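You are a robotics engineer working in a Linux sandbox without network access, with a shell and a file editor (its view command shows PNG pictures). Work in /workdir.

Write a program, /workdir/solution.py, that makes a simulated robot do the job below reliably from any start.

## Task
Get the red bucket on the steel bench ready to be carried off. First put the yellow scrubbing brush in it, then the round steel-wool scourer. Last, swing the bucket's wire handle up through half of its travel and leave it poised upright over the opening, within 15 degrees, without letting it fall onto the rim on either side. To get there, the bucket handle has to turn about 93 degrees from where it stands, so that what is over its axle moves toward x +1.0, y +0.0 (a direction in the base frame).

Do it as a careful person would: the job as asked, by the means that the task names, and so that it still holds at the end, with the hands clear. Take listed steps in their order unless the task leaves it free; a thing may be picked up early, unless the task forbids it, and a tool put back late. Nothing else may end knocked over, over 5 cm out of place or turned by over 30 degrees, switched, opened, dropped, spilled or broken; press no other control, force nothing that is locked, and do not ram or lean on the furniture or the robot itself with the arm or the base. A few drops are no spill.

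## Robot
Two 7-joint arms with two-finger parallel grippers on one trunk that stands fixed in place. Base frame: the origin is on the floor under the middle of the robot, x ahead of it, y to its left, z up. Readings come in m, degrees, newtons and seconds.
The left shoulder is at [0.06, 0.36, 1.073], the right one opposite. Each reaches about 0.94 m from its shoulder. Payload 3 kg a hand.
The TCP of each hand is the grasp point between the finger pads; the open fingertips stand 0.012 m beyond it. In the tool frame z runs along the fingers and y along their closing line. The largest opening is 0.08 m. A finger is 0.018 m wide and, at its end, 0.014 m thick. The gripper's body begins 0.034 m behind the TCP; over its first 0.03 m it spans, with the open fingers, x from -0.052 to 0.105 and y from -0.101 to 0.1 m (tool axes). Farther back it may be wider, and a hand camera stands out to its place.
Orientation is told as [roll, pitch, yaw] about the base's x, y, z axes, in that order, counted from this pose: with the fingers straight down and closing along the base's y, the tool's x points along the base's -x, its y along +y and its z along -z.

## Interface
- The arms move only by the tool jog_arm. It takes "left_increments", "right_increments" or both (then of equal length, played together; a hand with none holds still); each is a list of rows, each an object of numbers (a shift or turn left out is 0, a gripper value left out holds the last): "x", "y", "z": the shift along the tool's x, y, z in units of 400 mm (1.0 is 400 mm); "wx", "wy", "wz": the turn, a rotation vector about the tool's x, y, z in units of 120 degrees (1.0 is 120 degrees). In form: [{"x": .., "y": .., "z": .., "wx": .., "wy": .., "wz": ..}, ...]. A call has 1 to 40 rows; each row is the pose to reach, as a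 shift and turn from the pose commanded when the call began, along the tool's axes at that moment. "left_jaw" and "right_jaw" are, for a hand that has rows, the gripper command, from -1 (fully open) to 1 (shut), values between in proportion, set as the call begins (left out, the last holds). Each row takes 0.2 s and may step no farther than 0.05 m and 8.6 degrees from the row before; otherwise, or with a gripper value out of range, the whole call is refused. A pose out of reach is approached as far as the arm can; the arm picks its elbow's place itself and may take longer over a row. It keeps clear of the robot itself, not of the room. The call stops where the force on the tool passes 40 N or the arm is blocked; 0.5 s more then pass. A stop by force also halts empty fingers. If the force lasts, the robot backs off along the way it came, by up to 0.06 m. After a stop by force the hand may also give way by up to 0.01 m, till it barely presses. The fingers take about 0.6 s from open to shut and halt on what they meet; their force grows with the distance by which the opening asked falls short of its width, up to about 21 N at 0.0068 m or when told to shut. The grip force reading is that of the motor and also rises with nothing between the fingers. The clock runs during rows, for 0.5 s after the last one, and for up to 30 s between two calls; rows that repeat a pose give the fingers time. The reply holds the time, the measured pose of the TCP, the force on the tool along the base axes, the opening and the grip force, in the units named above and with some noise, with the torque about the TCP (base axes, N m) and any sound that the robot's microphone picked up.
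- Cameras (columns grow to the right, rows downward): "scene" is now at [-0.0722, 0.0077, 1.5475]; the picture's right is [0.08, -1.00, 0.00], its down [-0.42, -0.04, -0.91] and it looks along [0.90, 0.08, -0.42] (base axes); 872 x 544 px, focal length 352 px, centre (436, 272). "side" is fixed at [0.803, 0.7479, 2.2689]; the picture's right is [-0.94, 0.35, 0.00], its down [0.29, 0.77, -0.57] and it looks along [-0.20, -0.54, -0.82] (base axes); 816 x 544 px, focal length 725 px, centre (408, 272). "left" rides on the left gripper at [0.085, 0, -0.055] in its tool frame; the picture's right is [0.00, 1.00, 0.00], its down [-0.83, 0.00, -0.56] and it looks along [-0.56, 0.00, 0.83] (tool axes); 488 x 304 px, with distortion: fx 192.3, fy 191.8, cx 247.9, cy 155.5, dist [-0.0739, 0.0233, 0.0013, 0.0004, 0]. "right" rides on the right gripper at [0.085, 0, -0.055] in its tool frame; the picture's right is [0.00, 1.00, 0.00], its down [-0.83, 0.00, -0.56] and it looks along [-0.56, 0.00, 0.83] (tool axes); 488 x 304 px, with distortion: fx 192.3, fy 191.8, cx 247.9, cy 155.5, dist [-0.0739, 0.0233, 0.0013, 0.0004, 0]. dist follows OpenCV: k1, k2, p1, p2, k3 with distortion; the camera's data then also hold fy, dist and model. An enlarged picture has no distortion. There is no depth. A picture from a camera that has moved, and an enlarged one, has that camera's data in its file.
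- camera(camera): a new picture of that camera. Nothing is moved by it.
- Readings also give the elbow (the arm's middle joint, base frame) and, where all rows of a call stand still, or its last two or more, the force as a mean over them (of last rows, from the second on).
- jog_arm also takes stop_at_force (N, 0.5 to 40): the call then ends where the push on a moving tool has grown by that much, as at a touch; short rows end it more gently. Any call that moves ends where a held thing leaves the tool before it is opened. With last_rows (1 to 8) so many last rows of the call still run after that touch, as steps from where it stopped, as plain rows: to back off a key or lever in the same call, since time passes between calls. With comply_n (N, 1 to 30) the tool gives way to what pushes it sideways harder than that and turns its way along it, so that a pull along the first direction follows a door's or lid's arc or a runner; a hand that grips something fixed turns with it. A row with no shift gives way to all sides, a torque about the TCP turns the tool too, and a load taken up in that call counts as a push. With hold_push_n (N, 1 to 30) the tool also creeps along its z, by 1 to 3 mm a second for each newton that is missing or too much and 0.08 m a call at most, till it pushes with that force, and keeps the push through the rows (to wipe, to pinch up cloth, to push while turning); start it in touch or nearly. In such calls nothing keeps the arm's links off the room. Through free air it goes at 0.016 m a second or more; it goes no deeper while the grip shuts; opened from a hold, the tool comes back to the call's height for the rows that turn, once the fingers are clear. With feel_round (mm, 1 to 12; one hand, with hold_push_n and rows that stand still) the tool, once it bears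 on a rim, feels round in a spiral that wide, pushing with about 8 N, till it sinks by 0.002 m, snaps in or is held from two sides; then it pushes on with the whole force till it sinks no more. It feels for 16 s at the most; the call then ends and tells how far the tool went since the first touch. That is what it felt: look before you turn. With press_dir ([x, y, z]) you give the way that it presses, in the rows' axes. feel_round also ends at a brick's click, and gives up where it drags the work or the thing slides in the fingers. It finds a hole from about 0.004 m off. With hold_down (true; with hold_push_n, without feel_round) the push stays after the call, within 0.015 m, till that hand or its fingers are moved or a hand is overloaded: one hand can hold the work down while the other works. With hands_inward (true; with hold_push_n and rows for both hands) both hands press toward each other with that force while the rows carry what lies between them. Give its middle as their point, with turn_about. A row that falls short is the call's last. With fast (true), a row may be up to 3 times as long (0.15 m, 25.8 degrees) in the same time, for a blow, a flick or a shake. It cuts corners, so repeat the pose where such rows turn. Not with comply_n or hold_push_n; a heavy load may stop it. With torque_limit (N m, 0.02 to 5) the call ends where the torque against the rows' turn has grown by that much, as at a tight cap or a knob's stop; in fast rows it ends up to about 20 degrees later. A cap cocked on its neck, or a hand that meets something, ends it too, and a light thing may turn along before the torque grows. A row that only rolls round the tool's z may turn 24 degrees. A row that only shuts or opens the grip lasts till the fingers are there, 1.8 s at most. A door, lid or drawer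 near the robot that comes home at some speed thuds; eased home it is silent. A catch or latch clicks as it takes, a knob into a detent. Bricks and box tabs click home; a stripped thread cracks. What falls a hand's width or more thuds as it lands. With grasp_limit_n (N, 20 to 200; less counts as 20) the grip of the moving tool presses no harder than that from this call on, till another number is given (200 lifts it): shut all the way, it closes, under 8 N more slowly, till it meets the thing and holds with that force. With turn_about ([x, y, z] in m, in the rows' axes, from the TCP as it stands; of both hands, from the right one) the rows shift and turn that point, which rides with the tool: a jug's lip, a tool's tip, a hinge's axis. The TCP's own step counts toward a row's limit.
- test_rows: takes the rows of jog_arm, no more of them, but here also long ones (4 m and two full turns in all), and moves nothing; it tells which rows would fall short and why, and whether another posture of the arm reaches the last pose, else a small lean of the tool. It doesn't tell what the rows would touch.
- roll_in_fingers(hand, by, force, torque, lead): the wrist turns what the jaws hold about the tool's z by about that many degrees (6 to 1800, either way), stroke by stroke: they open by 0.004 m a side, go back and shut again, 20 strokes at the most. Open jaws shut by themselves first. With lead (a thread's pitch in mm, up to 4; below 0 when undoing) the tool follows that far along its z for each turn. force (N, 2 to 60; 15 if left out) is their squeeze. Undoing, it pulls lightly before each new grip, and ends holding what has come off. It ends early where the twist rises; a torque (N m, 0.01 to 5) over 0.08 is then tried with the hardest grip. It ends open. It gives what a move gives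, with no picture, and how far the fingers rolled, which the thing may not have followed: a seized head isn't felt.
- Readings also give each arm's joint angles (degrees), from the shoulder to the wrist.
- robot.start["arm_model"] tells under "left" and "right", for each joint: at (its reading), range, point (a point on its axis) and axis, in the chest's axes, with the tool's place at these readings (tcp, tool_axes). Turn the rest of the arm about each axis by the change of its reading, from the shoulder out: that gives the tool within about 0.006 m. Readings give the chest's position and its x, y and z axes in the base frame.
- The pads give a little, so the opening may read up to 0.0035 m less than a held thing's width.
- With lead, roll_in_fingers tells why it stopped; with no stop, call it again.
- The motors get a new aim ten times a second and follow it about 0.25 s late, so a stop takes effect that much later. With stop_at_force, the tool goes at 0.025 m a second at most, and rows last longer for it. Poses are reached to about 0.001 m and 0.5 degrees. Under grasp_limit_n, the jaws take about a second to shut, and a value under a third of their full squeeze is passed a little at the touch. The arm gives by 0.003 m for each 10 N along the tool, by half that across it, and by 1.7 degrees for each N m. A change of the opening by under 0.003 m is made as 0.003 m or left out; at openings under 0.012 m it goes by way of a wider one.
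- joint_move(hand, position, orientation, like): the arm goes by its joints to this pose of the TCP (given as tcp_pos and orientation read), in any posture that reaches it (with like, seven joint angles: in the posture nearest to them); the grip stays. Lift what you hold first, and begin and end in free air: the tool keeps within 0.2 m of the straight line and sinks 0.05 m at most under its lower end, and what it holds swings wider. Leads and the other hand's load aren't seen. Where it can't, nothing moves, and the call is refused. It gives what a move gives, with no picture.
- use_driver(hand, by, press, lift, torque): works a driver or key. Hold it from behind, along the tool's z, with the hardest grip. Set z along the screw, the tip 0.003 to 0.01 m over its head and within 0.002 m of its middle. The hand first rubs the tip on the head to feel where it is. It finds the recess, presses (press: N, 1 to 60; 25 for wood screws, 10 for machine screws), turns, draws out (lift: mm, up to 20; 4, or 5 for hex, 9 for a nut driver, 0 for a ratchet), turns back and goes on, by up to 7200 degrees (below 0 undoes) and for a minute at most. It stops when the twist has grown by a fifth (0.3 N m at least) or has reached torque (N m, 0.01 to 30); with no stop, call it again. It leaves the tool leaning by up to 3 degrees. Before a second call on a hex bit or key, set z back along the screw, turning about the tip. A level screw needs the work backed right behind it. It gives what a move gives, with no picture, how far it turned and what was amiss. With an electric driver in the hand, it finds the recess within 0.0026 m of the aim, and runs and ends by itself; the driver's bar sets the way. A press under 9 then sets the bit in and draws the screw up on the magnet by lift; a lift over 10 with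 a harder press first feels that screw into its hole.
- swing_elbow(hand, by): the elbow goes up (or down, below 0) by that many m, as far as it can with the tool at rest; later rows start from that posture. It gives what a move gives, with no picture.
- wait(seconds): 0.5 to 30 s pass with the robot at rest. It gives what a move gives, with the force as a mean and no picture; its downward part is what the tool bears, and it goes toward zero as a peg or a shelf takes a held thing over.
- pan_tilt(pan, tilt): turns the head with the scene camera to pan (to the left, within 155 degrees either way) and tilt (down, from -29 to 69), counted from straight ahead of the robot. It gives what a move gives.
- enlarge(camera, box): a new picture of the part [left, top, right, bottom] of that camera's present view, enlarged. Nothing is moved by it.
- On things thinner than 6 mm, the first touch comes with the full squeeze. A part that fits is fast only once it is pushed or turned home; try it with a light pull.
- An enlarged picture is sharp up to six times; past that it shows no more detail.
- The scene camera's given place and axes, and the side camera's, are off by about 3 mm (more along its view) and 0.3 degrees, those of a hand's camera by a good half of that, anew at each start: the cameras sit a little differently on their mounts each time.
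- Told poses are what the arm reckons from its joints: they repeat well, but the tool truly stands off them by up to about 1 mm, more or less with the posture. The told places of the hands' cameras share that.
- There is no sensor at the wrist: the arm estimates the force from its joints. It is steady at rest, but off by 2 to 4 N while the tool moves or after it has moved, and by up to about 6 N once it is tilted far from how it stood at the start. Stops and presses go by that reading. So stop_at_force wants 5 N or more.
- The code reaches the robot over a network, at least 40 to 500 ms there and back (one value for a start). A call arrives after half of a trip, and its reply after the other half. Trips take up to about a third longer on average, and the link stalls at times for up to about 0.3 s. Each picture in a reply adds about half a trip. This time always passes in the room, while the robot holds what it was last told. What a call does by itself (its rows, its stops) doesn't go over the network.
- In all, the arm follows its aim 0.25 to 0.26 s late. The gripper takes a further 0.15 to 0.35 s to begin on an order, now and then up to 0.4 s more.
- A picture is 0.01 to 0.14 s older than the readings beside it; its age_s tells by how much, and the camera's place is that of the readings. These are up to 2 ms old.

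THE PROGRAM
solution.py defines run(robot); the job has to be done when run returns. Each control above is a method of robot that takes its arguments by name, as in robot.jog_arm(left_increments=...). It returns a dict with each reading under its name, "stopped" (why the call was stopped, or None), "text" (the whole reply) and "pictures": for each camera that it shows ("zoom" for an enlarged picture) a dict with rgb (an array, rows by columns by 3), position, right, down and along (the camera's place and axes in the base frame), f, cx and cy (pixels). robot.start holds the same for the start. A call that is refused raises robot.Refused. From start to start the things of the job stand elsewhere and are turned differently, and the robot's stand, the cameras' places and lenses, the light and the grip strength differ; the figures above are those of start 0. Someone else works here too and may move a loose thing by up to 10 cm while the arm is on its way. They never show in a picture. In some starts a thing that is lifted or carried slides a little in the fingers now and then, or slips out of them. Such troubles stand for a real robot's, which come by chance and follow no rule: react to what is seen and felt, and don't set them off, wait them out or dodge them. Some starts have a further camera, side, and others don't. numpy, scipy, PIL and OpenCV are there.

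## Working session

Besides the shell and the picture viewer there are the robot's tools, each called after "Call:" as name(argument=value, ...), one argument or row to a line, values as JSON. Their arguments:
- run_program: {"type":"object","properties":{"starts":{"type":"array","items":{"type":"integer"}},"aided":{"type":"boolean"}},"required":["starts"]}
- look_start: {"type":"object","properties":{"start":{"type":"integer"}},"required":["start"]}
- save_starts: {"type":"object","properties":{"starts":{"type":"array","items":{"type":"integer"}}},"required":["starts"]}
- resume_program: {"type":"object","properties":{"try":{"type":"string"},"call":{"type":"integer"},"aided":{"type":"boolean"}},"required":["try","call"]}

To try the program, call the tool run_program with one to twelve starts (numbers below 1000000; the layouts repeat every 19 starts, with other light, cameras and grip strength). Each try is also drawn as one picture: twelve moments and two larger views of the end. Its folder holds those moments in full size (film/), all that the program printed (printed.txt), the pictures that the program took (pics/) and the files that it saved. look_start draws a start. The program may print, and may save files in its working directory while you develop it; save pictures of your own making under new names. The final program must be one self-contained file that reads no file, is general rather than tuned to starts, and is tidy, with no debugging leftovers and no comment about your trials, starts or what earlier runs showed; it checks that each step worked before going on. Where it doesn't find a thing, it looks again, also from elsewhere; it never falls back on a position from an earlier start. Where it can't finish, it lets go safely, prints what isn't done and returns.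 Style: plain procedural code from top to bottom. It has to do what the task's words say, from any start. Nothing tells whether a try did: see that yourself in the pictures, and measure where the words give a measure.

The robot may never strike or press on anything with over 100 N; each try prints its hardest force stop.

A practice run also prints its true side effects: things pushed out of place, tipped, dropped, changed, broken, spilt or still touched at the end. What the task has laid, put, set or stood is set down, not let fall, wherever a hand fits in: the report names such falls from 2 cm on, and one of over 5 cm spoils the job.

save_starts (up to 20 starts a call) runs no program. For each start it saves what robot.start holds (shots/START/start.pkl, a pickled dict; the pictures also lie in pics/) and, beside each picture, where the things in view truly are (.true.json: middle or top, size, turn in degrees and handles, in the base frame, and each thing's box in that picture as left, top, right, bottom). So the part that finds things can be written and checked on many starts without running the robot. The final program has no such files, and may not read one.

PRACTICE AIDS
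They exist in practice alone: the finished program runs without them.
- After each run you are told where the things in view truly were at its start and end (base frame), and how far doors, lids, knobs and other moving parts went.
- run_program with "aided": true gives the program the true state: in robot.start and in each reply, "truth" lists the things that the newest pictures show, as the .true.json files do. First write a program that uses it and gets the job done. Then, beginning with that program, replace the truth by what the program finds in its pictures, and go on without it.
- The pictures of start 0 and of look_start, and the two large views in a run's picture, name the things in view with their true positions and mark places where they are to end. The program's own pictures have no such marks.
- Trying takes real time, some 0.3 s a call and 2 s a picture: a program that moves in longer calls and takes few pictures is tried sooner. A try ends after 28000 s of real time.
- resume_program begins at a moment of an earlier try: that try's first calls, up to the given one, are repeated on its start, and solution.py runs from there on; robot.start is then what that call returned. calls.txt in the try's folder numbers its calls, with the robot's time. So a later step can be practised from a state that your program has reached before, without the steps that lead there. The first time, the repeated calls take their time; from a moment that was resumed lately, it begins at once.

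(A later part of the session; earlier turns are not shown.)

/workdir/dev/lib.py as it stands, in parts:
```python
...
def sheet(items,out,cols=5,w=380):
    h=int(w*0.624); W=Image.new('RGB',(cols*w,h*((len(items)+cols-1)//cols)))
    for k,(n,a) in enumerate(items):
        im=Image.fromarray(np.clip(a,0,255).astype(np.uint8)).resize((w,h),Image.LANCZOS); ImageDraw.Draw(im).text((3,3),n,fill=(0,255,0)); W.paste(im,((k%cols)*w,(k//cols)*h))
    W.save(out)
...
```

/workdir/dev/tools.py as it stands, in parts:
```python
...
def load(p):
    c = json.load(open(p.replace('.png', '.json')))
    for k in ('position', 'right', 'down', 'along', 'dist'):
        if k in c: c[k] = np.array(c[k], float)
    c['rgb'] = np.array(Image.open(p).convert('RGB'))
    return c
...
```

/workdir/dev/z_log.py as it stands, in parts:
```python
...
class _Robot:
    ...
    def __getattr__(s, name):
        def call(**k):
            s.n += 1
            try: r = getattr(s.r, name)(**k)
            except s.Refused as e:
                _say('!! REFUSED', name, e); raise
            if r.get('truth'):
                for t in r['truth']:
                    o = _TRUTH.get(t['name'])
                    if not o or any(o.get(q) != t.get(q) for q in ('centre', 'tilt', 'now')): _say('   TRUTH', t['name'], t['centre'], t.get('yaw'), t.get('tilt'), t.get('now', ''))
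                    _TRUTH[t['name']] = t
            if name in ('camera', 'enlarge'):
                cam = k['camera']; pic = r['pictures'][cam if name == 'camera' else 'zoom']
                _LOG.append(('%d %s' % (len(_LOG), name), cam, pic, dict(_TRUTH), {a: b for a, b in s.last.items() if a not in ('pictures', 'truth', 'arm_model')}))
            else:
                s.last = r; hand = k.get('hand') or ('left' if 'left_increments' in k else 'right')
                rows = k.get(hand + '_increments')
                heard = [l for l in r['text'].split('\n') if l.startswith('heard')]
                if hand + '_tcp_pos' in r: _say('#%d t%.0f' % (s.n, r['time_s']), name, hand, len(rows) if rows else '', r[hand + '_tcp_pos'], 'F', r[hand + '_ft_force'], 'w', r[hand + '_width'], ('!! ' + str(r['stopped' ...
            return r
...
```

Call:
run_program(
  starts=[2,4],
  aided=true,
)

```text
start 2: the program ran to its end; ended at 216 s after 81 calls; force stops 0; side effects: none; picture: runs/007_start2/film.png
truly, at the start (base frame, m): scrubbing brush middle [0.716, -0.194, 0.897], turned -158.0 degrees; bucket middle [0.755, 0.099, 0.987], turned -90.0 degrees; steel scourer middle [0.657, 0.252, 0.872], turned -53.0 degrees; bucket handle middle [0.622, 0.099, 1.093], turned to 93.0 degrees (shut 93.0, open -93.0)
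truly, at the end (base frame, m): scrubbing brush middle [0.777, 0.104, 0.901], turned 44.0 degrees; bucket middle [0.755, 0.099, 0.987], turned -90.0 degrees; steel scourer middle [0.698, 0.119, 0.876], turned -48.0 degrees; bucket handle middle [0.756, 0.099, 1.233], turned to -0.5 degrees (shut 93.0, open -93.0)
truly, parts that move: bucket handle turns from 93 (shut) to -93 (open) degrees: 93 at the start, -0.5 to 93 on the way, -0.5 at the end; utensil drawer slides from 0 (shut) to 400 (open) mm: 0 at the start, 0 to 0 on the way, 0 at the end; towel drawer slides from 0 (shut) to 400 (open) mm: 0 at the start, 0 to 0 on the way, 0 at the end
Not done: stand the handle upright.

start 4: the program ran to its end; ended at 236 s after 113 calls; force stops 0; side effects: none; picture: runs/007_start4/film.png
truly, at the start (base frame, m): scrubbing brush middle [0.62, -0.317, 0.897], turned 12.0 degrees; bucket middle [0.755, -0.001, 0.987], turned -90.0 degrees; steel scourer middle [0.817, 0.261, 0.872], turned 76.0 degrees; bucket handle middle [0.622, -0.001, 1.093], turned to 93.0 degrees (shut 93.0, open -93.0)
truly, at the end (base frame, m): scrubbing brush middle [0.748, 0.019, 0.901], turned -157.0 degrees; bucket middle [0.755, -0.001, 0.987], turned -90.0 degrees; steel scourer middle [0.817, 0.261, 0.872], turned 76.0 degrees; bucket handle middle [0.622, -0.001, 1.093], turned to 93.0 degrees (shut 93.0, open -93.0)
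truly, parts that move: bucket handle turns from 93 (shut) to -93 (open) degrees: 93 at the start, 93 to 93 on the way, 93 at the end; utensil drawer slides from 0 (shut) to 400 (open) mm: 0 at the start, 0 to 0 on the way, 0 at the end; towel drawer slides from 0 (shut) to 400 (open) mm: 0 at the start, 0 to 0 on the way, 0 at the end
Not done: put the scourer in the bucket; stand the handle upright.
```

```bash
cd /workdir; cat runs/007_start2/out.txt | cut -c1-260
```

```text
   TRUTH scrubbing brush [0.716, -0.194, 0.897] -158.0 0 
   TRUTH bucket [0.755, 0.099, 0.987] -90.0 0 
   TRUTH steel scourer [0.657, 0.252, 0.872] -53.0 0 
   TRUTH bucket handle [0.622, 0.099, 1.093] None None 93.0
#1 t2 joint_move left  [0.4614, 0.5069, 1.3537] F [-0.5, 1.1, 1.1] w 0.08  
#2 t4 joint_move right  [0.4615, -0.5068, 1.3535] F [1.9, 0.0, -0.2] w 0.08  
survey_bucket...
  spot_bucket <view 0> -> [0.7552, 0.101, 0.8578]
  fit_bucket (<view 1>, <view 2>, <view 3>) [0.7552, 0.101, 0.8578] -> [0.7569, 0.1005, 0.8563]
  fit_bucket (<view 0>) [0.7569, 0.1005, 0.8563] -> [0.7571, 0.1013, 0.8563]
  fit_bucket (<view 1>) [0.7569, 0.1005, 0.8563] -> [0.7515, 0.1009, 0.8603]
  fit_handle <view 1> [0.7515, 0.1009, 0.8603] <(240,)> <(97,)> -> {facing 3.1438, bail 1.6255, score 0.9978}
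survey_bucket -> True
stow... the brush
  find_on_bench... the brush
    fit_bucket (<view 4>) [0.7571, 0.1013, 0.8563] -> [0.7571, 0.1014, 0.8563]
    recognise the brush (<view 5>, <view 6>, <view 7>) [0.7569, 0.1005, 0.8563] 0.7500 -> {middle [0.718, -0.1924, 0.8989], yaw 3.5302, roll 0.0000, match 0.9075}
  find_on_bench -> {middle [0.718, -0.1924, 0.8989], yaw 3.5302, roll 0.0000, match 0.9075}
  pick_up... the brush
    plan_grasp right {point [0.7217, -0.1909, 0.9319], bar 3.5302, opening 0.0520} () -> {price 0.0007, fault 0.0000, arm right}
    #11 t17 jog_arm right 3 [0.4619, -0.5064, 1.3533] F [1.1, -0.8, -0.2] w 0.0521  
       TRUTH coffee mug [0.89, -0.36, 0.902] -60.0 0 
    #12 t20 joint_move right  [0.7185, -0.1961, 1.2269] F [0.8, -0.6, 0.2] w 0.0521  
    fit_bucket (<view 8>) [0.7571, 0.1013, 0.8563] -> [0.7568, 0.1012, 0.8563]
    approach... the brush
      recognise the brush (<view 9>) [0.718, -0.1924, 0.8563] 0.1600 -> {middle [0.7162, -0.1946, 0.8978], yaw 3.5286, roll 0.0000, match 0.8320}
         TRUTH utensil drawer [0.769, -0.205, 0.704] None None 0.0
         TRUTH baked-on ramekin [0.88, -0.5, 0.878] -90.0 0 
         TRUTH carrot end [0.985, 0.025, 0.863] -10.0 0 
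         TRUTH carrot end [1.025, 0.01, 0.863] -90.0 0 
         TRUTH carrot end [1.05, -0.03, 0.863] -50.0 0 
         TRUTH scouring pad [1.0, -0.44, 0.86] -90.0 0 
      #15 t32 jog_arm right 12 [0.721, -0.1934, 0.9916] F [-0.1, -0.1, 0.1] w 0.0521  
         TRUTH carrot end [0.985, 0.025, 0.863] -10.0 0 
         TRUTH carrot end [1.025, 0.01, 0.863] -90.0 0 
         TRUTH carrot end [1.05, -0.03, 0.863] -50.0 0 
      recognise the brush (<view 10>) [0.7162, -0.1946, 0.8563] 0.1600 -> {middle [0.7152, -0.1948, 0.8973], yaw 3.5237, roll 0.0000, match 0.8624}
         TRUTH carrot end [0.985, 0.025, 0.863] -10.0 0 
         TRUTH carrot end [1.025, 0.01, 0.863] -90.0 0 
         TRUTH carrot end [1.05, -0.03, 0.863] -50.0 0 
         TRUTH towel drawer [0.762, -0.205, 0.511] None None 0.0
      #17 t37 jog_arm right 4 [0.719, -0.1933, 0.9297] F [-0.6, -0.3, 0.6] w 0.0521  
         TRUTH carrot end [0.985, 0.025, 0.863] -10.0 0 
         TRUTH carrot end [1.05, -0.03, 0.863] -50.0 0 
      recognise the brush (<view 11>) [0.7152, -0.1948, 0.8563] 0.1600 -> {middle [0.7145, -0.1946, 0.8965], yaw 3.5376, roll 0.0000, match 0.8346}
    approach -> ({middle [0.7152, -0.1948, 0.8973], yaw 3.5237, roll 0.0000, match 0.8624}, True)
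       TRUTH scrubbing brush [0.716, -0.194, 0.897] -158.0 1 
       TRUTH carrot end [0.985, 0.025, 0.863] -10.0 0 
       TRUTH carrot end [1.05, -0.03, 0.863] -50.0 0 
    #19 t40 jog_arm right 6 [0.7191, -0.1933, 0.9296] F [0.2, -0.5, 0.3] w 0.0254  
       TRUTH scrubbing brush [0.713, -0.198, 1.194] -158.0 3 
    #20 t44 jog_arm right 16 [0.717, -0.1971, 1.2259] F [-0.2, -2.5, -1.2] w 0.0254  
  pick_up -> {price 0.0007, fault 0.0000, arm right, opening 0.0520}
  lower_into_bucket...
    plan_lowering right <(28, 4)> [] -> {price 0.1292, fault 0.0000, arm right}
       TRUTH scrubbing brush [0.739, -0.03, 1.204] -59.0 20 
    #21 t52 joint_move right  [0.7279, -0.0338, 1.2342] F [1.7, -1.4, -1.8] w 0.0254  
       TRUTH scrubbing brush [0.725, 0.075, 1.232] 33.0 42 
    #22 t55 joint_move right  [0.7044, 0.062, 1.2541] F [2.7, -2.3, -2.0] w 0.0254  
    fit_bucket (<view 12>) [0.7571, 0.1013, 0.8563] -> [0.7559, 0.1016, 0.8563]
       TRUTH scrubbing brush [0.765, 0.105, 0.974] 34.0 13 
       TRUTH carrot end [0.985, 0.025, 0.863] -10.0 0 
       TRUTH carrot end [1.05, -0.03, 0.863] -50.0 0 
       TRUTH stock pot lid [1.11, 0.19, 1.069] 0.0 0 
       TRUTH stock pot [1.11, 0.19, 0.951] 0.0 0 
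    #24 t67 jog_arm right 18 [0.7556, 0.0995, 1.0048] F [1.0, -1.2, -0.5] w 0.0254  
       TRUTH scrubbing brush [0.765, 0.104, 0.974] 34.0 13 
       TRUTH carrot end [0.985, 0.025, 0.863] -10.0 0 
       TRUTH carrot end [1.05, -0.03, 0.863] -50.0 0 
    fit_bucket (<view 13>) [0.7571, 0.1013, 0.8563] -> [0.7563, 0.1018, 0.8563]
       TRUTH scrubbing brush [0.777, 0.105, 0.901] 44.0 0 
       TRUTH carrot end [0.985, 0.025, 0.863] -10.0 0 
       TRUTH carrot end [1.05, -0.03, 0.863] -50.0 0 
    #26 t70 jog_arm right 6 [0.7557, 0.0993, 1.0045] F [0.8, -2.1, 0.4] w 0.0514  
    #27 t74 jog_arm right 18 [0.706, 0.0624, 1.2547] F [1.9, -3.6, 0.7] w 0.0514  
  lower_into_bucket -> True
  #28 t76 jog_arm right 3 [0.7058, 0.0626, 1.255] F [1.9, -3.6, 0.8] w 0.0796  
  find_in_bucket... the brush right
    plan_look right [0.7569, 0.1005, 0.8563] [1.2095, 0.4171, -0.7854, 1.4364, 0.4608, 0.7034, -3.3947] -> {price 0.0064, fault 0.0000, arm right}
    #29 t78 joint_move right  [0.7054, 0.067, 1.2266] F [1.5, -1.8, 0.2] w 0.0796  
    fit_bucket (<view 14>) [0.7569, 0.1005, 0.8563] -> [0.7578, 0.1009, 0.8563]
    recognise the brush (<view 15>) [0.7575, 0.1007, 0.8603] 0.0900 -> {middle [0.7783, 0.1035, 0.9022], yaw 0.7588, roll 0.0000, match 0.8804}
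  find_in_bucket -> {middle [0.7783, 0.1035, 0.9022], yaw 0.7588, roll 0.0000, match 0.8804}
stow -> True
stow... the scourer
  find_on_bench... the scourer
    #32 t83 joint_move right  [0.67, -0.2859, 1.3285] F [1.4, -0.4, 0.8] w 0.0796  
    #33 t86 joint_move right  [0.4615, -0.5064, 1.3534] F [1.0, -2.5, -0.3] w 0.0796  
    fit_bucket (<view 16>) [0.7571, 0.1013, 0.8563] -> [0.7572, 0.1016, 0.8563]
    recognise the scourer (<view 17>, <view 18>, <view 19>) [0.7575, 0.1007, 0.8563] 0.7500 -> {middle [0.6599, 0.2523, 0.8738], yaw 0.0000, roll 0.0000, match 0.9332}
  find_on_bench -> {middle [0.6599, 0.2523, 0.8738], yaw 0.0000, roll 0.0000, match 0.9332}
  pick_up... the scourer
    plan_grasp left {point [0.6599, 0.2523, 0.8788], bar None, opening 0.0800} () -> {price 0.0377, fault 0.0000, arm left}
    #38 t92 jog_arm left 3 [0.4617, 0.5065, 1.3535] F [-1.4, 1.4, 0.8] w 0.08  
    #39 t94 joint_move left  [0.6331, 0.3072, 1.1758] F [-0.7, -0.1, 0.5] w 0.08  
    fit_bucket (<view 20>) [0.7571, 0.1013, 0.8563] -> [0.7572, 0.1016, 0.8563]
    approach... the scourer
      recognise the scourer (<view 21>) [0.6599, 0.2523, 0.8563] 0.1600 -> {middle [0.6577, 0.2509, 0.8738], yaw 0.0000, roll 0.0000, match 0.9236}
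         TRUTH carrot end [0.985, 0.025, 0.863] -10.0 0 
      #42 t105 jog_arm left 12 [0.651, 0.2586, 0.9382] F [-0.4, 1.7, 1.1] w 0.08  
      recognise the scourer (<view 22>) [0.6577, 0.2509, 0.8563] 0.1600 -> {middle [0.6569, 0.2499, 0.8738], yaw 0.0000, roll 0.0000, match 0.9349}
         TRUTH steel scourer [0.657, 0.251, 0.872] -53.0 0 
         TRUTH carrot end [1.025, 0.01, 0.863] -90.0 0 
      #44 t108 jog_arm left 4 [0.6572, 0.2497, 0.879] F [-1.0, 0.6, 2.5] w 0.08  
         TRUTH carrot end [0.985, 0.025, 0.863] -10.0 0 
         TRUTH carrot end [1.025, 0.01, 0.863] -90.0 0 
      recognise the scourer (<view 23>) [0.6569, 0.2499, 0.8563] 0.1600 -> {middle [0.6529, 0.2537, 0.8738], yaw 0.0000, roll 0.0000, match 0.8800}
    approach -> ({middle [0.6569, 0.2499, 0.8738], yaw 0.0000, roll 0.0000, match 0.9349}, True)
       TRUTH steel scourer [0.655, 0.248, 0.873] -53.0 1 
       TRUTH carrot end [0.985, 0.025, 0.863] -10.0 0 
       TRUTH carrot end [1.025, 0.01, 0.863] -90.0 0 
    #46 t112 jog_arm left 6 [0.6571, 0.2497, 0.8792] F [-1.1, 0.8, 4.9] w 0.0386  
       TRUTH steel scourer [0.629, 0.304, 1.169] -53.0 7 
    #47 t116 jog_arm left 16 [0.6312, 0.3058, 1.175] F [-1.2, 1.3, -1.1] w 0.038  
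  pick_up -> {price 0.0377, fault 0.0000, arm left, opening 0.0800}
  lower_into_bucket...
    plan_lowering left <(6, 4)> <(10, 3)> -> {price 0.1223, fault 0.0000, arm left}
       TRUTH steel scourer [0.718, 0.217, 1.182] -125.0 13 
    #48 t120 joint_move left  [0.718, 0.2174, 1.1879] F [-1.0, 1.1, 0.7] w 0.038  
       TRUTH steel scourer [0.781, 0.11, 1.177] 163.0 28 
       TRUTH carrot end [0.985, 0.025, 0.863] -10.0 0 
       TRUTH carrot end [1.025, 0.01, 0.863] -90.0 0 
       TRUTH carrot end [1.05, -0.03, 0.863] -50.0 0 
    #49 t122 joint_move left  [0.778, 0.1131, 1.1825] F [-1.7, 1.4, 0.1] w 0.038  
       TRUTH carrot end [0.985, 0.025, 0.863] -10.0 0 
       TRUTH carrot end [1.025, 0.01, 0.863] -90.0 0 
       TRUTH carrot end [1.05, -0.03, 0.863] -50.0 0 
    fit_bucket (<view 24>) [0.7571, 0.1013, 0.8563] -> [0.7565, 0.1017, 0.8563]
       TRUTH steel scourer [0.731, 0.098, 0.967] 158.0 8 
       TRUTH carrot end [0.985, 0.025, 0.863] -10.0 0 
       TRUTH carrot end [1.025, 0.01, 0.863] -90.0 0 
       TRUTH carrot end [1.05, -0.03, 0.863] -50.0 0 
    #51 t132 jog_arm left 9 [0.7316, 0.0991, 0.9726] F [-1.2, 0.9, -0.4] w 0.038  
       TRUTH carrot end [0.985, 0.025, 0.863] -10.0 0 
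       TRUTH carrot end [1.025, 0.01, 0.863] -90.0 0 
       TRUTH carrot end [1.05, -0.03, 0.863] -50.0 0 
    fit_bucket (<view 25>) [0.7571, 0.1013, 0.8563] -> [0.7564, 0.1016, 0.8563]
       TRUTH scrubbing brush [0.777, 0.104, 0.901] 44.0 0 
       TRUTH steel scourer [0.698, 0.119, 0.876] -48.0 180 
       TRUTH carrot end [0.985, 0.025, 0.863] -10.0 0 
       TRUTH carrot end [1.025, 0.01, 0.863] -90.0 0 
       TRUTH carrot end [1.05, -0.03, 0.863] -50.0 0 
    #53 t135 jog_arm left 6 [0.7317, 0.0992, 0.9728] F [-1.2, 0.8, -0.2] w 0.0796  
       TRUTH carrot end [0.985, 0.025, 0.863] -10.0 0 
       TRUTH carrot end [1.025, 0.01, 0.863] -90.0 0 
       TRUTH carrot end [1.05, -0.03, 0.863] -50.0 0 
    #54 t138 jog_arm left 9 [0.7795, 0.1133, 1.1808] F [-1.7, 0.4, 1.3] w 0.0796  
  lower_into_bucket -> True
     TRUTH carrot end [0.985, 0.025, 0.863] -10.0 0 
     TRUTH carrot end [1.025, 0.01, 0.863] -90.0 0 
     TRUTH carrot end [1.05, -0.03, 0.863] -50.0 0 
  #55 t140 jog_arm left 3 [0.7794, 0.1134, 1.1819] F [-1.2, 0.3, 1.2] w 0.0796  
  find_in_bucket... the scourer left
    plan_look left [0.7575, 0.1007, 0.8563] [0.11, 0.5253, 0.2845, 1.1537, -0.0297, 1.1851, -2.714] -> {price 0.0057, fault 0.0000, arm left}
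    #56 t142 joint_move left  [0.7074, 0.096, 1.2614] F [0.2, 0.2, 2.2] w 0.0796  
    fit_bucket (<view 26>) [0.7575, 0.1007, 0.8563] -> [0.7551, 0.1007, 0.8563]
    recognise the scourer (<view 27>) [0.7559, 0.1007, 0.8603] 0.0900 -> {middle [0.6941, 0.1206, 0.8778], yaw 0.0000, roll 0.0000, match 0.8076}
    recognise the scourer (<view 27>) [0.7559, 0.1007, 0.8963] 0.0900 -> {middle [0.699, 0.1184, 0.9138], yaw 0.0000, roll 0.0000, match 0.8790}
    recognise the scourer (<view 27>) [0.7559, 0.1007, 0.9413] 0.0900 -> {middle [0.7052, 0.118, 0.9588], yaw 0.0000, roll 0.0000, match 0.8303}
  find_in_bucket -> {middle [0.699, 0.1184, 0.9138], yaw 0.0000, roll 0.0000, match 0.8790}
stow -> True
raise_handle...
  fit_bucket (<view 28>) [0.7571, 0.1013, 0.8563] -> [0.7571, 0.1019, 0.8563]
  plan_swing left -> {price 0.0069, fault 0.0000, arm left}
  plan_swing right -> {price 0.0238, fault 0.0000, arm right}
  #60 t150 jog_arm left 3 [0.7071, 0.0965, 1.2616] F [0.5, 0.8, 2.4] w 0.0695  
  #61 t153 joint_move left  [0.6427, 0.1176, 1.2394] F [0.0, 0.9, 3.7] w 0.0695  
  #62 t156 joint_move left  [0.5159, 0.0975, 1.1533] F [-0.3, 1.0, 3.2] w 0.0695  
  fit_bucket (<view 29>) [0.7571, 0.1013, 0.8563] -> [0.7576, 0.1014, 0.8563]
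  fit_bucket (<view 30>) [0.7559, 0.1007, 0.8563] -> [0.7552, 0.0997, 0.8562]
  fit_handle <view 30> [0.7555, 0.1001, 0.8562] <(40,)> <(60,)> -> {facing 3.1559, bail 1.6312, score 0.9953}
     TRUTH bucket handle [0.756, 0.099, 1.233] None None -0.5
     TRUTH carrot end [0.985, 0.025, 0.863] -10.0 0 
  #65 t172 jog_arm left 39 [0.7792, 0.0993, 1.2543] F [0.0, 0.7, 1.0] w 0.0695  
  #66 t174 jog_arm left 7 [0.7414, 0.1053, 1.2945] F [-0.6, 1.0, 1.1] w 0.0695  
  #67 t177 wait right  [0.4619, -0.5064, 1.3533] F [1.7, -1.3, 0.3] w 0.0796  
  fit_bucket (<view 31>) [0.7555, 0.1001, 0.8562] -> [0.7546, 0.1003, 0.8562]
  fit_handle <view 31> [0.7549, 0.1002, 0.8562] <(40,)> <(193,)> -> {facing 3.1996, bail -0.0103, score 0.9951}
  #69 t180 joint_move left  [0.4627, 0.5058, 1.3535] F [-0.4, 0.5, 0.8] w 0.0695  
  handle_is_upright...
    fit_bucket (<view 33>) [0.7549, 0.1002, 0.8562] -> [0.7524, 0.1009, 0.8598]
    fit_handle <view 33> [0.7524, 0.1009, 0.8598] <(67,)> <(193,)> -> {facing 3.2940, bail -0.6591, score 0.9309}
  handle_is_upright -> False
  fit_bucket (<view 34>) [0.7571, 0.1013, 0.8563] -> [0.7574, 0.1014, 0.8563]
  plan_swing left -> {price 2.6074, fault 0.1141, arm left}
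  plan_swing right -> {price 9.0475, fault 0.4339, arm right}
  #73 t189 jog_arm left 3 [0.4612, 0.5066, 1.3534] F [0.3, 0.5, 1.5] w 0.0695  
  fit_bucket (<view 35>) [0.7571, 0.1013, 0.8563] -> [0.7573, 0.1014, 0.8563]
  plan_swing left -> {price 2.6074, fault 0.1141, arm left}
  plan_swing right -> {price 9.0475, fault 0.4339, arm right}
  #75 t195 jog_arm left 3 [0.4612, 0.5065, 1.3534] F [0.3, 0.6, 1.5] w 0.0695  
  fit_bucket (<view 36>) [0.7571, 0.1013, 0.8563] -> [0.7573, 0.1014, 0.8563]
  plan_swing left -> {price 2.6074, fault 0.1141, arm left}
  plan_swing right -> {price 9.0475, fault 0.4339, arm right}
  #77 t202 jog_arm left 3 [0.4612, 0.5065, 1.3534] F [0.3, 0.6, 1.5] w 0.0695  
  fit_bucket (<view 37>) [0.7571, 0.1013, 0.8563] -> [0.7573, 0.1014, 0.8563]
  plan_swing left -> {price 2.6074, fault 0.1141, arm left}
  plan_swing right -> {price 9.0475, fault 0.4339, arm right}
  #79 t209 jog_arm left 3 [0.4612, 0.5065, 1.3534] F [0.3, 0.6, 1.4] w 0.0695  
  fit_bucket (<view 38>) [0.7571, 0.1013, 0.8563] -> [0.7574, 0.1014, 0.8563]
  plan_swing left -> {price 2.6074, fault 0.1141, arm left}
  plan_swing right -> {price 9.0475, fault 0.4339, arm right}
  #81 t216 jog_arm left 3 [0.4612, 0.5065, 1.3534] F [0.4, 0.6, 1.5] w 0.0695  
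raise_handle -> False
real time 233.98017692565918
```

```bash
cd /workdir; sed -n '/stow... the scourer/,$p' runs/007_start4/out.txt | cut -c1-230 | head -70
```

```text
stow... the scourer
  find_on_bench... the scourer
    #32 t81 joint_move right  [0.6392, -0.3114, 1.3105] F [0.9, -1.3, 0.6] w 0.0796  
    #33 t84 joint_move right  [0.4614, -0.5065, 1.3533] F [0.8, -0.5, -1.3] w 0.0796  
    fit_bucket (<view 16>) [0.7568, 0.005, 0.8548] -> [0.7568, 0.0052, 0.8548]
    recognise the scourer (<view 17>, <view 18>, <view 19>) [0.7555, -0.0011, 0.8548] 0.7500 -> {middle [0.8184, 0.2633, 0.8723], yaw 0.0000, roll 0.0000, match 0.9251}
  find_on_bench -> {middle [0.8184, 0.2633, 0.8723], yaw 0.0000, roll 0.0000, match 0.9251}
  pick_up... the scourer
    plan_grasp left {point [0.8184, 0.2633, 0.8773], bar None, opening 0.0800} () -> {price 0.0298, fault 0.0000, arm left}
    #38 t89 joint_move right  [0.4617, -0.5063, 1.3534] F [1.0, -0.5, -1.5] w 0.0796  
    #39 t90 jog_arm left 3 [0.4622, 0.5062, 1.3538] F [-0.3, 0.0, 0.3] w 0.0801  
    #40 t92 joint_move left  [0.6695, 0.3959, 1.304] F [-0.1, -0.9, 1.4] w 0.0801  
    #41 t95 joint_move left  [0.7987, 0.2776, 1.175] F [-0.1, -0.5, 1.6] w 0.0801  
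    fit_bucket (<view 20>) [0.7568, 0.005, 0.8548] -> [0.7567, 0.0054, 0.8548]
    approach... the scourer
      recognise the scourer (<view 21>) [0.8184, 0.2633, 0.8548] 0.1600 -> {middle [0.8158, 0.2601, 0.8723], yaw 0.0000, roll 0.0000, match 0.9554}
         TRUTH carrot end [0.985, -0.075, 0.863] -10.0 0 
         TRUTH carrot end [1.025, -0.09, 0.863] -90.0 0 
         TRUTH sponge [1.15, 0.555, 0.871] None None 
      #44 t106 jog_arm left 12 [0.8173, 0.2642, 0.9375] F [0.2, 0.0, 2.0] w 0.0801  
         TRUTH carrot end [0.985, -0.075, 0.863] -10.0 0 
         TRUTH carrot end [1.025, -0.09, 0.863] -90.0 0 
      recognise the scourer (<view 22>) [0.8158, 0.2601, 0.8548] 0.1600 -> {middle [0.8139, 0.2317, 0.8723], yaw 0.0000, roll 0.0000, match 0.3156}
    approach -> (None, False)
    #46 t109 jog_arm left 12 [0.795, 0.2738, 1.1736] F [0.2, -0.1, 1.0] w 0.0801  
  pick_up -> None
  find_on_bench... the scourer
    #47 t111 joint_move left  [0.6646, 0.4017, 1.3028] F [0.4, 0.9, 1.5] w 0.0801  
    #48 t113 joint_move left  [0.4618, 0.5059, 1.3539] F [1.1, -0.6, 1.3] w 0.0801  
    #49 t114 joint_move right  [0.4617, -0.5063, 1.3536] F [-0.4, -1.6, 0.5] w 0.0796  
    fit_bucket (<view 23>) [0.7568, 0.005, 0.8548] -> [0.7569, 0.0052, 0.8548]
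    recognise the scourer (<view 24>, <view 25>, <view 26>) [0.7555, -0.0011, 0.8548] 0.7500 -> {middle [0.8185, 0.2643, 0.8723], yaw 0.0000, roll 0.0000, match 0.9469}
  find_on_bench -> {middle [0.8185, 0.2643, 0.8723], yaw 0.0000, roll 0.0000, match 0.9469}
  pick_up... the scourer
    plan_grasp left {point [0.8185, 0.2643, 0.8773], bar None, opening 0.0800} () -> {price 0.0287, fault 0.0000, arm left}
    #54 t119 joint_move right  [0.4617, -0.5063, 1.3536] F [-0.3, -1.5, 0.5] w 0.0796  
    #55 t120 jog_arm left 3 [0.462, 0.506, 1.354] F [1.3, 0.2, 0.8] w 0.0801  
    #56 t122 joint_move left  [0.6649, 0.4031, 1.3061] F [-1.1, 0.6, 0.9] w 0.0801  
    #57 t125 joint_move left  [0.7947, 0.2743, 1.173] F [0.0, 0.1, 2.7] w 0.0801  
    fit_bucket (<view 27>) [0.7568, 0.005, 0.8548] -> [0.7565, 0.0054, 0.8548]
    approach... the scourer
      recognise the scourer (<view 28>) [0.8185, 0.2643, 0.8548] 0.1600 -> {middle [0.8159, 0.2608, 0.8723], yaw 0.0000, roll 0.0000, match 0.9584}
         TRUTH carrot end [0.985, -0.075, 0.863] -10.0 0 
         TRUTH carrot end [1.025, -0.09, 0.863] -90.0 0 
      #60 t136 jog_arm left 12 [0.818, 0.2655, 0.9374] F [0.3, -0.5, 2.2] w 0.0801  
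         TRUTH carrot end [0.985, -0.075, 0.863] -10.0 0 
         TRUTH carrot end [1.025, -0.09, 0.863] -90.0 0 
      recognise the scourer (<view 29>) [0.8159, 0.2608, 0.8548] 0.1600 -> {middle [0.8163, 0.2444, 0.8723], yaw 0.0000, roll 0.0000, match 0.4179}
    approach -> (None, False)
    #62 t139 jog_arm left 12 [0.7936, 0.27, 1.173] F [0.0, 1.0, 1.6] w 0.0801  
  pick_up -> None
  find_on_bench... the scourer
    #63 t142 joint_move left  [0.6633, 0.4058, 1.3076] F [0.1, 0.1, 1.1] w 0.0801  
    #64 t144 joint_move left  [0.4625, 0.5059, 1.3527] F [0.0, 0.3, 1.7] w 0.0801  
    #65 t145 joint_move right  [0.4615, -0.5065, 1.3535] F [-0.5, -1.0, -0.5] w 0.0796  
    fit_bucket (<view 30>) [0.7568, 0.005, 0.8548] -> [0.7568, 0.0051, 0.8548]
    recognise the scourer (<view 31>, <view 32>, <view 33>) [0.7555, -0.0011, 0.8548] 0.7500 -> {middle [0.8189, 0.2646, 0.8723], yaw 0.0000, roll 0.0000, match 0.9786}
  find_on_bench -> {middle [0.8189, 0.2646, 0.8723], yaw 0.0000, roll 0.0000, match 0.9786}
  pick_up... the scourer
    plan_grasp left {point [0.8189, 0.2646, 0.8773], bar None, opening 0.0800} () -> {price 0.0288, fault 0.0000, arm left}
    #70 t150 joint_move right  [0.4615, -0.5065, 1.3535] F [-0.4, -0.9, -0.4] w 0.0796  
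    #71 t152 jog_arm left 3 [0.4614, 0.5058, 1.354] F [0.7, 0.0, 1.2] w 0.0801  
    #72 t154 joint_move left  [0.6745, 0.3987, 1.3068] F [-0.3, -0.1, 2.1] w 0.0801  
    #73 t156 joint_move left  [0.8093, 0.2732, 1.1752] F [-0.4, 0.9, 2.2] w 0.0801  
    fit_bucket (<view 34>) [0.7568, 0.005, 0.8548] -> [0.7567, 0.0054, 0.8548]
    approach... the scourer
      recognise the scourer (<view 35>) [0.8189, 0.2646, 0.8548] 0.1600 -> {middle [0.8176, 0.26, 0.8723], yaw 0.0000, roll 0.0000, match 0.9194}
         TRUTH carrot end [0.985, -0.075, 0.863] -10.0 0 
         TRUTH carrot end [1.025, -0.09, 0.863] -90.0 0 
      #76 t167 jog_arm left 12 [0.8178, 0.2651, 0.9371] F [0.0, -0.1, 1.4] w 0.0801  
```

```bash
cd /workdir; python - <<'E'
s=open('dev/z_log.py').read()
s=s.replace("""                    o = _TRUTH.get(t['name'])
""","""                    if t['name'] not in ('scrubbing brush', 'steel scourer', 'bucket', 'bucket handle'): continue
                    o = _TRUTH.get(t['name'])
""")
open('dev/z_log.py','w').write(s)
E
cat > dev/pv.py <<'E'
# pv.py out cols w run:id run:id ...  -> sheet of logged views
exec(open('/workdir/dev/lib.py').read())
out,cols,w=sys.argv[1],int(sys.argv[2]),int(sys.argv[3]); it=[]; C={}
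for a in sys.argv[4:]:
    run_,ids=a.split(':')
    L=C.setdefault(run_,pickle.load(open('/workdir/runs/%s/log.pkl'%run_,'rb')))
    for i in ids.split(','): e=L[int(i)]; it.append((run_+' '+e[0]+' '+e[1],e[2]['rgb']))
sheet(it,out,cols,w)
E
python dev/pv.py viz/a.png 3 620 007_start4:21,22,29 007_start2:27,31,33
```

```text
(no output)
```

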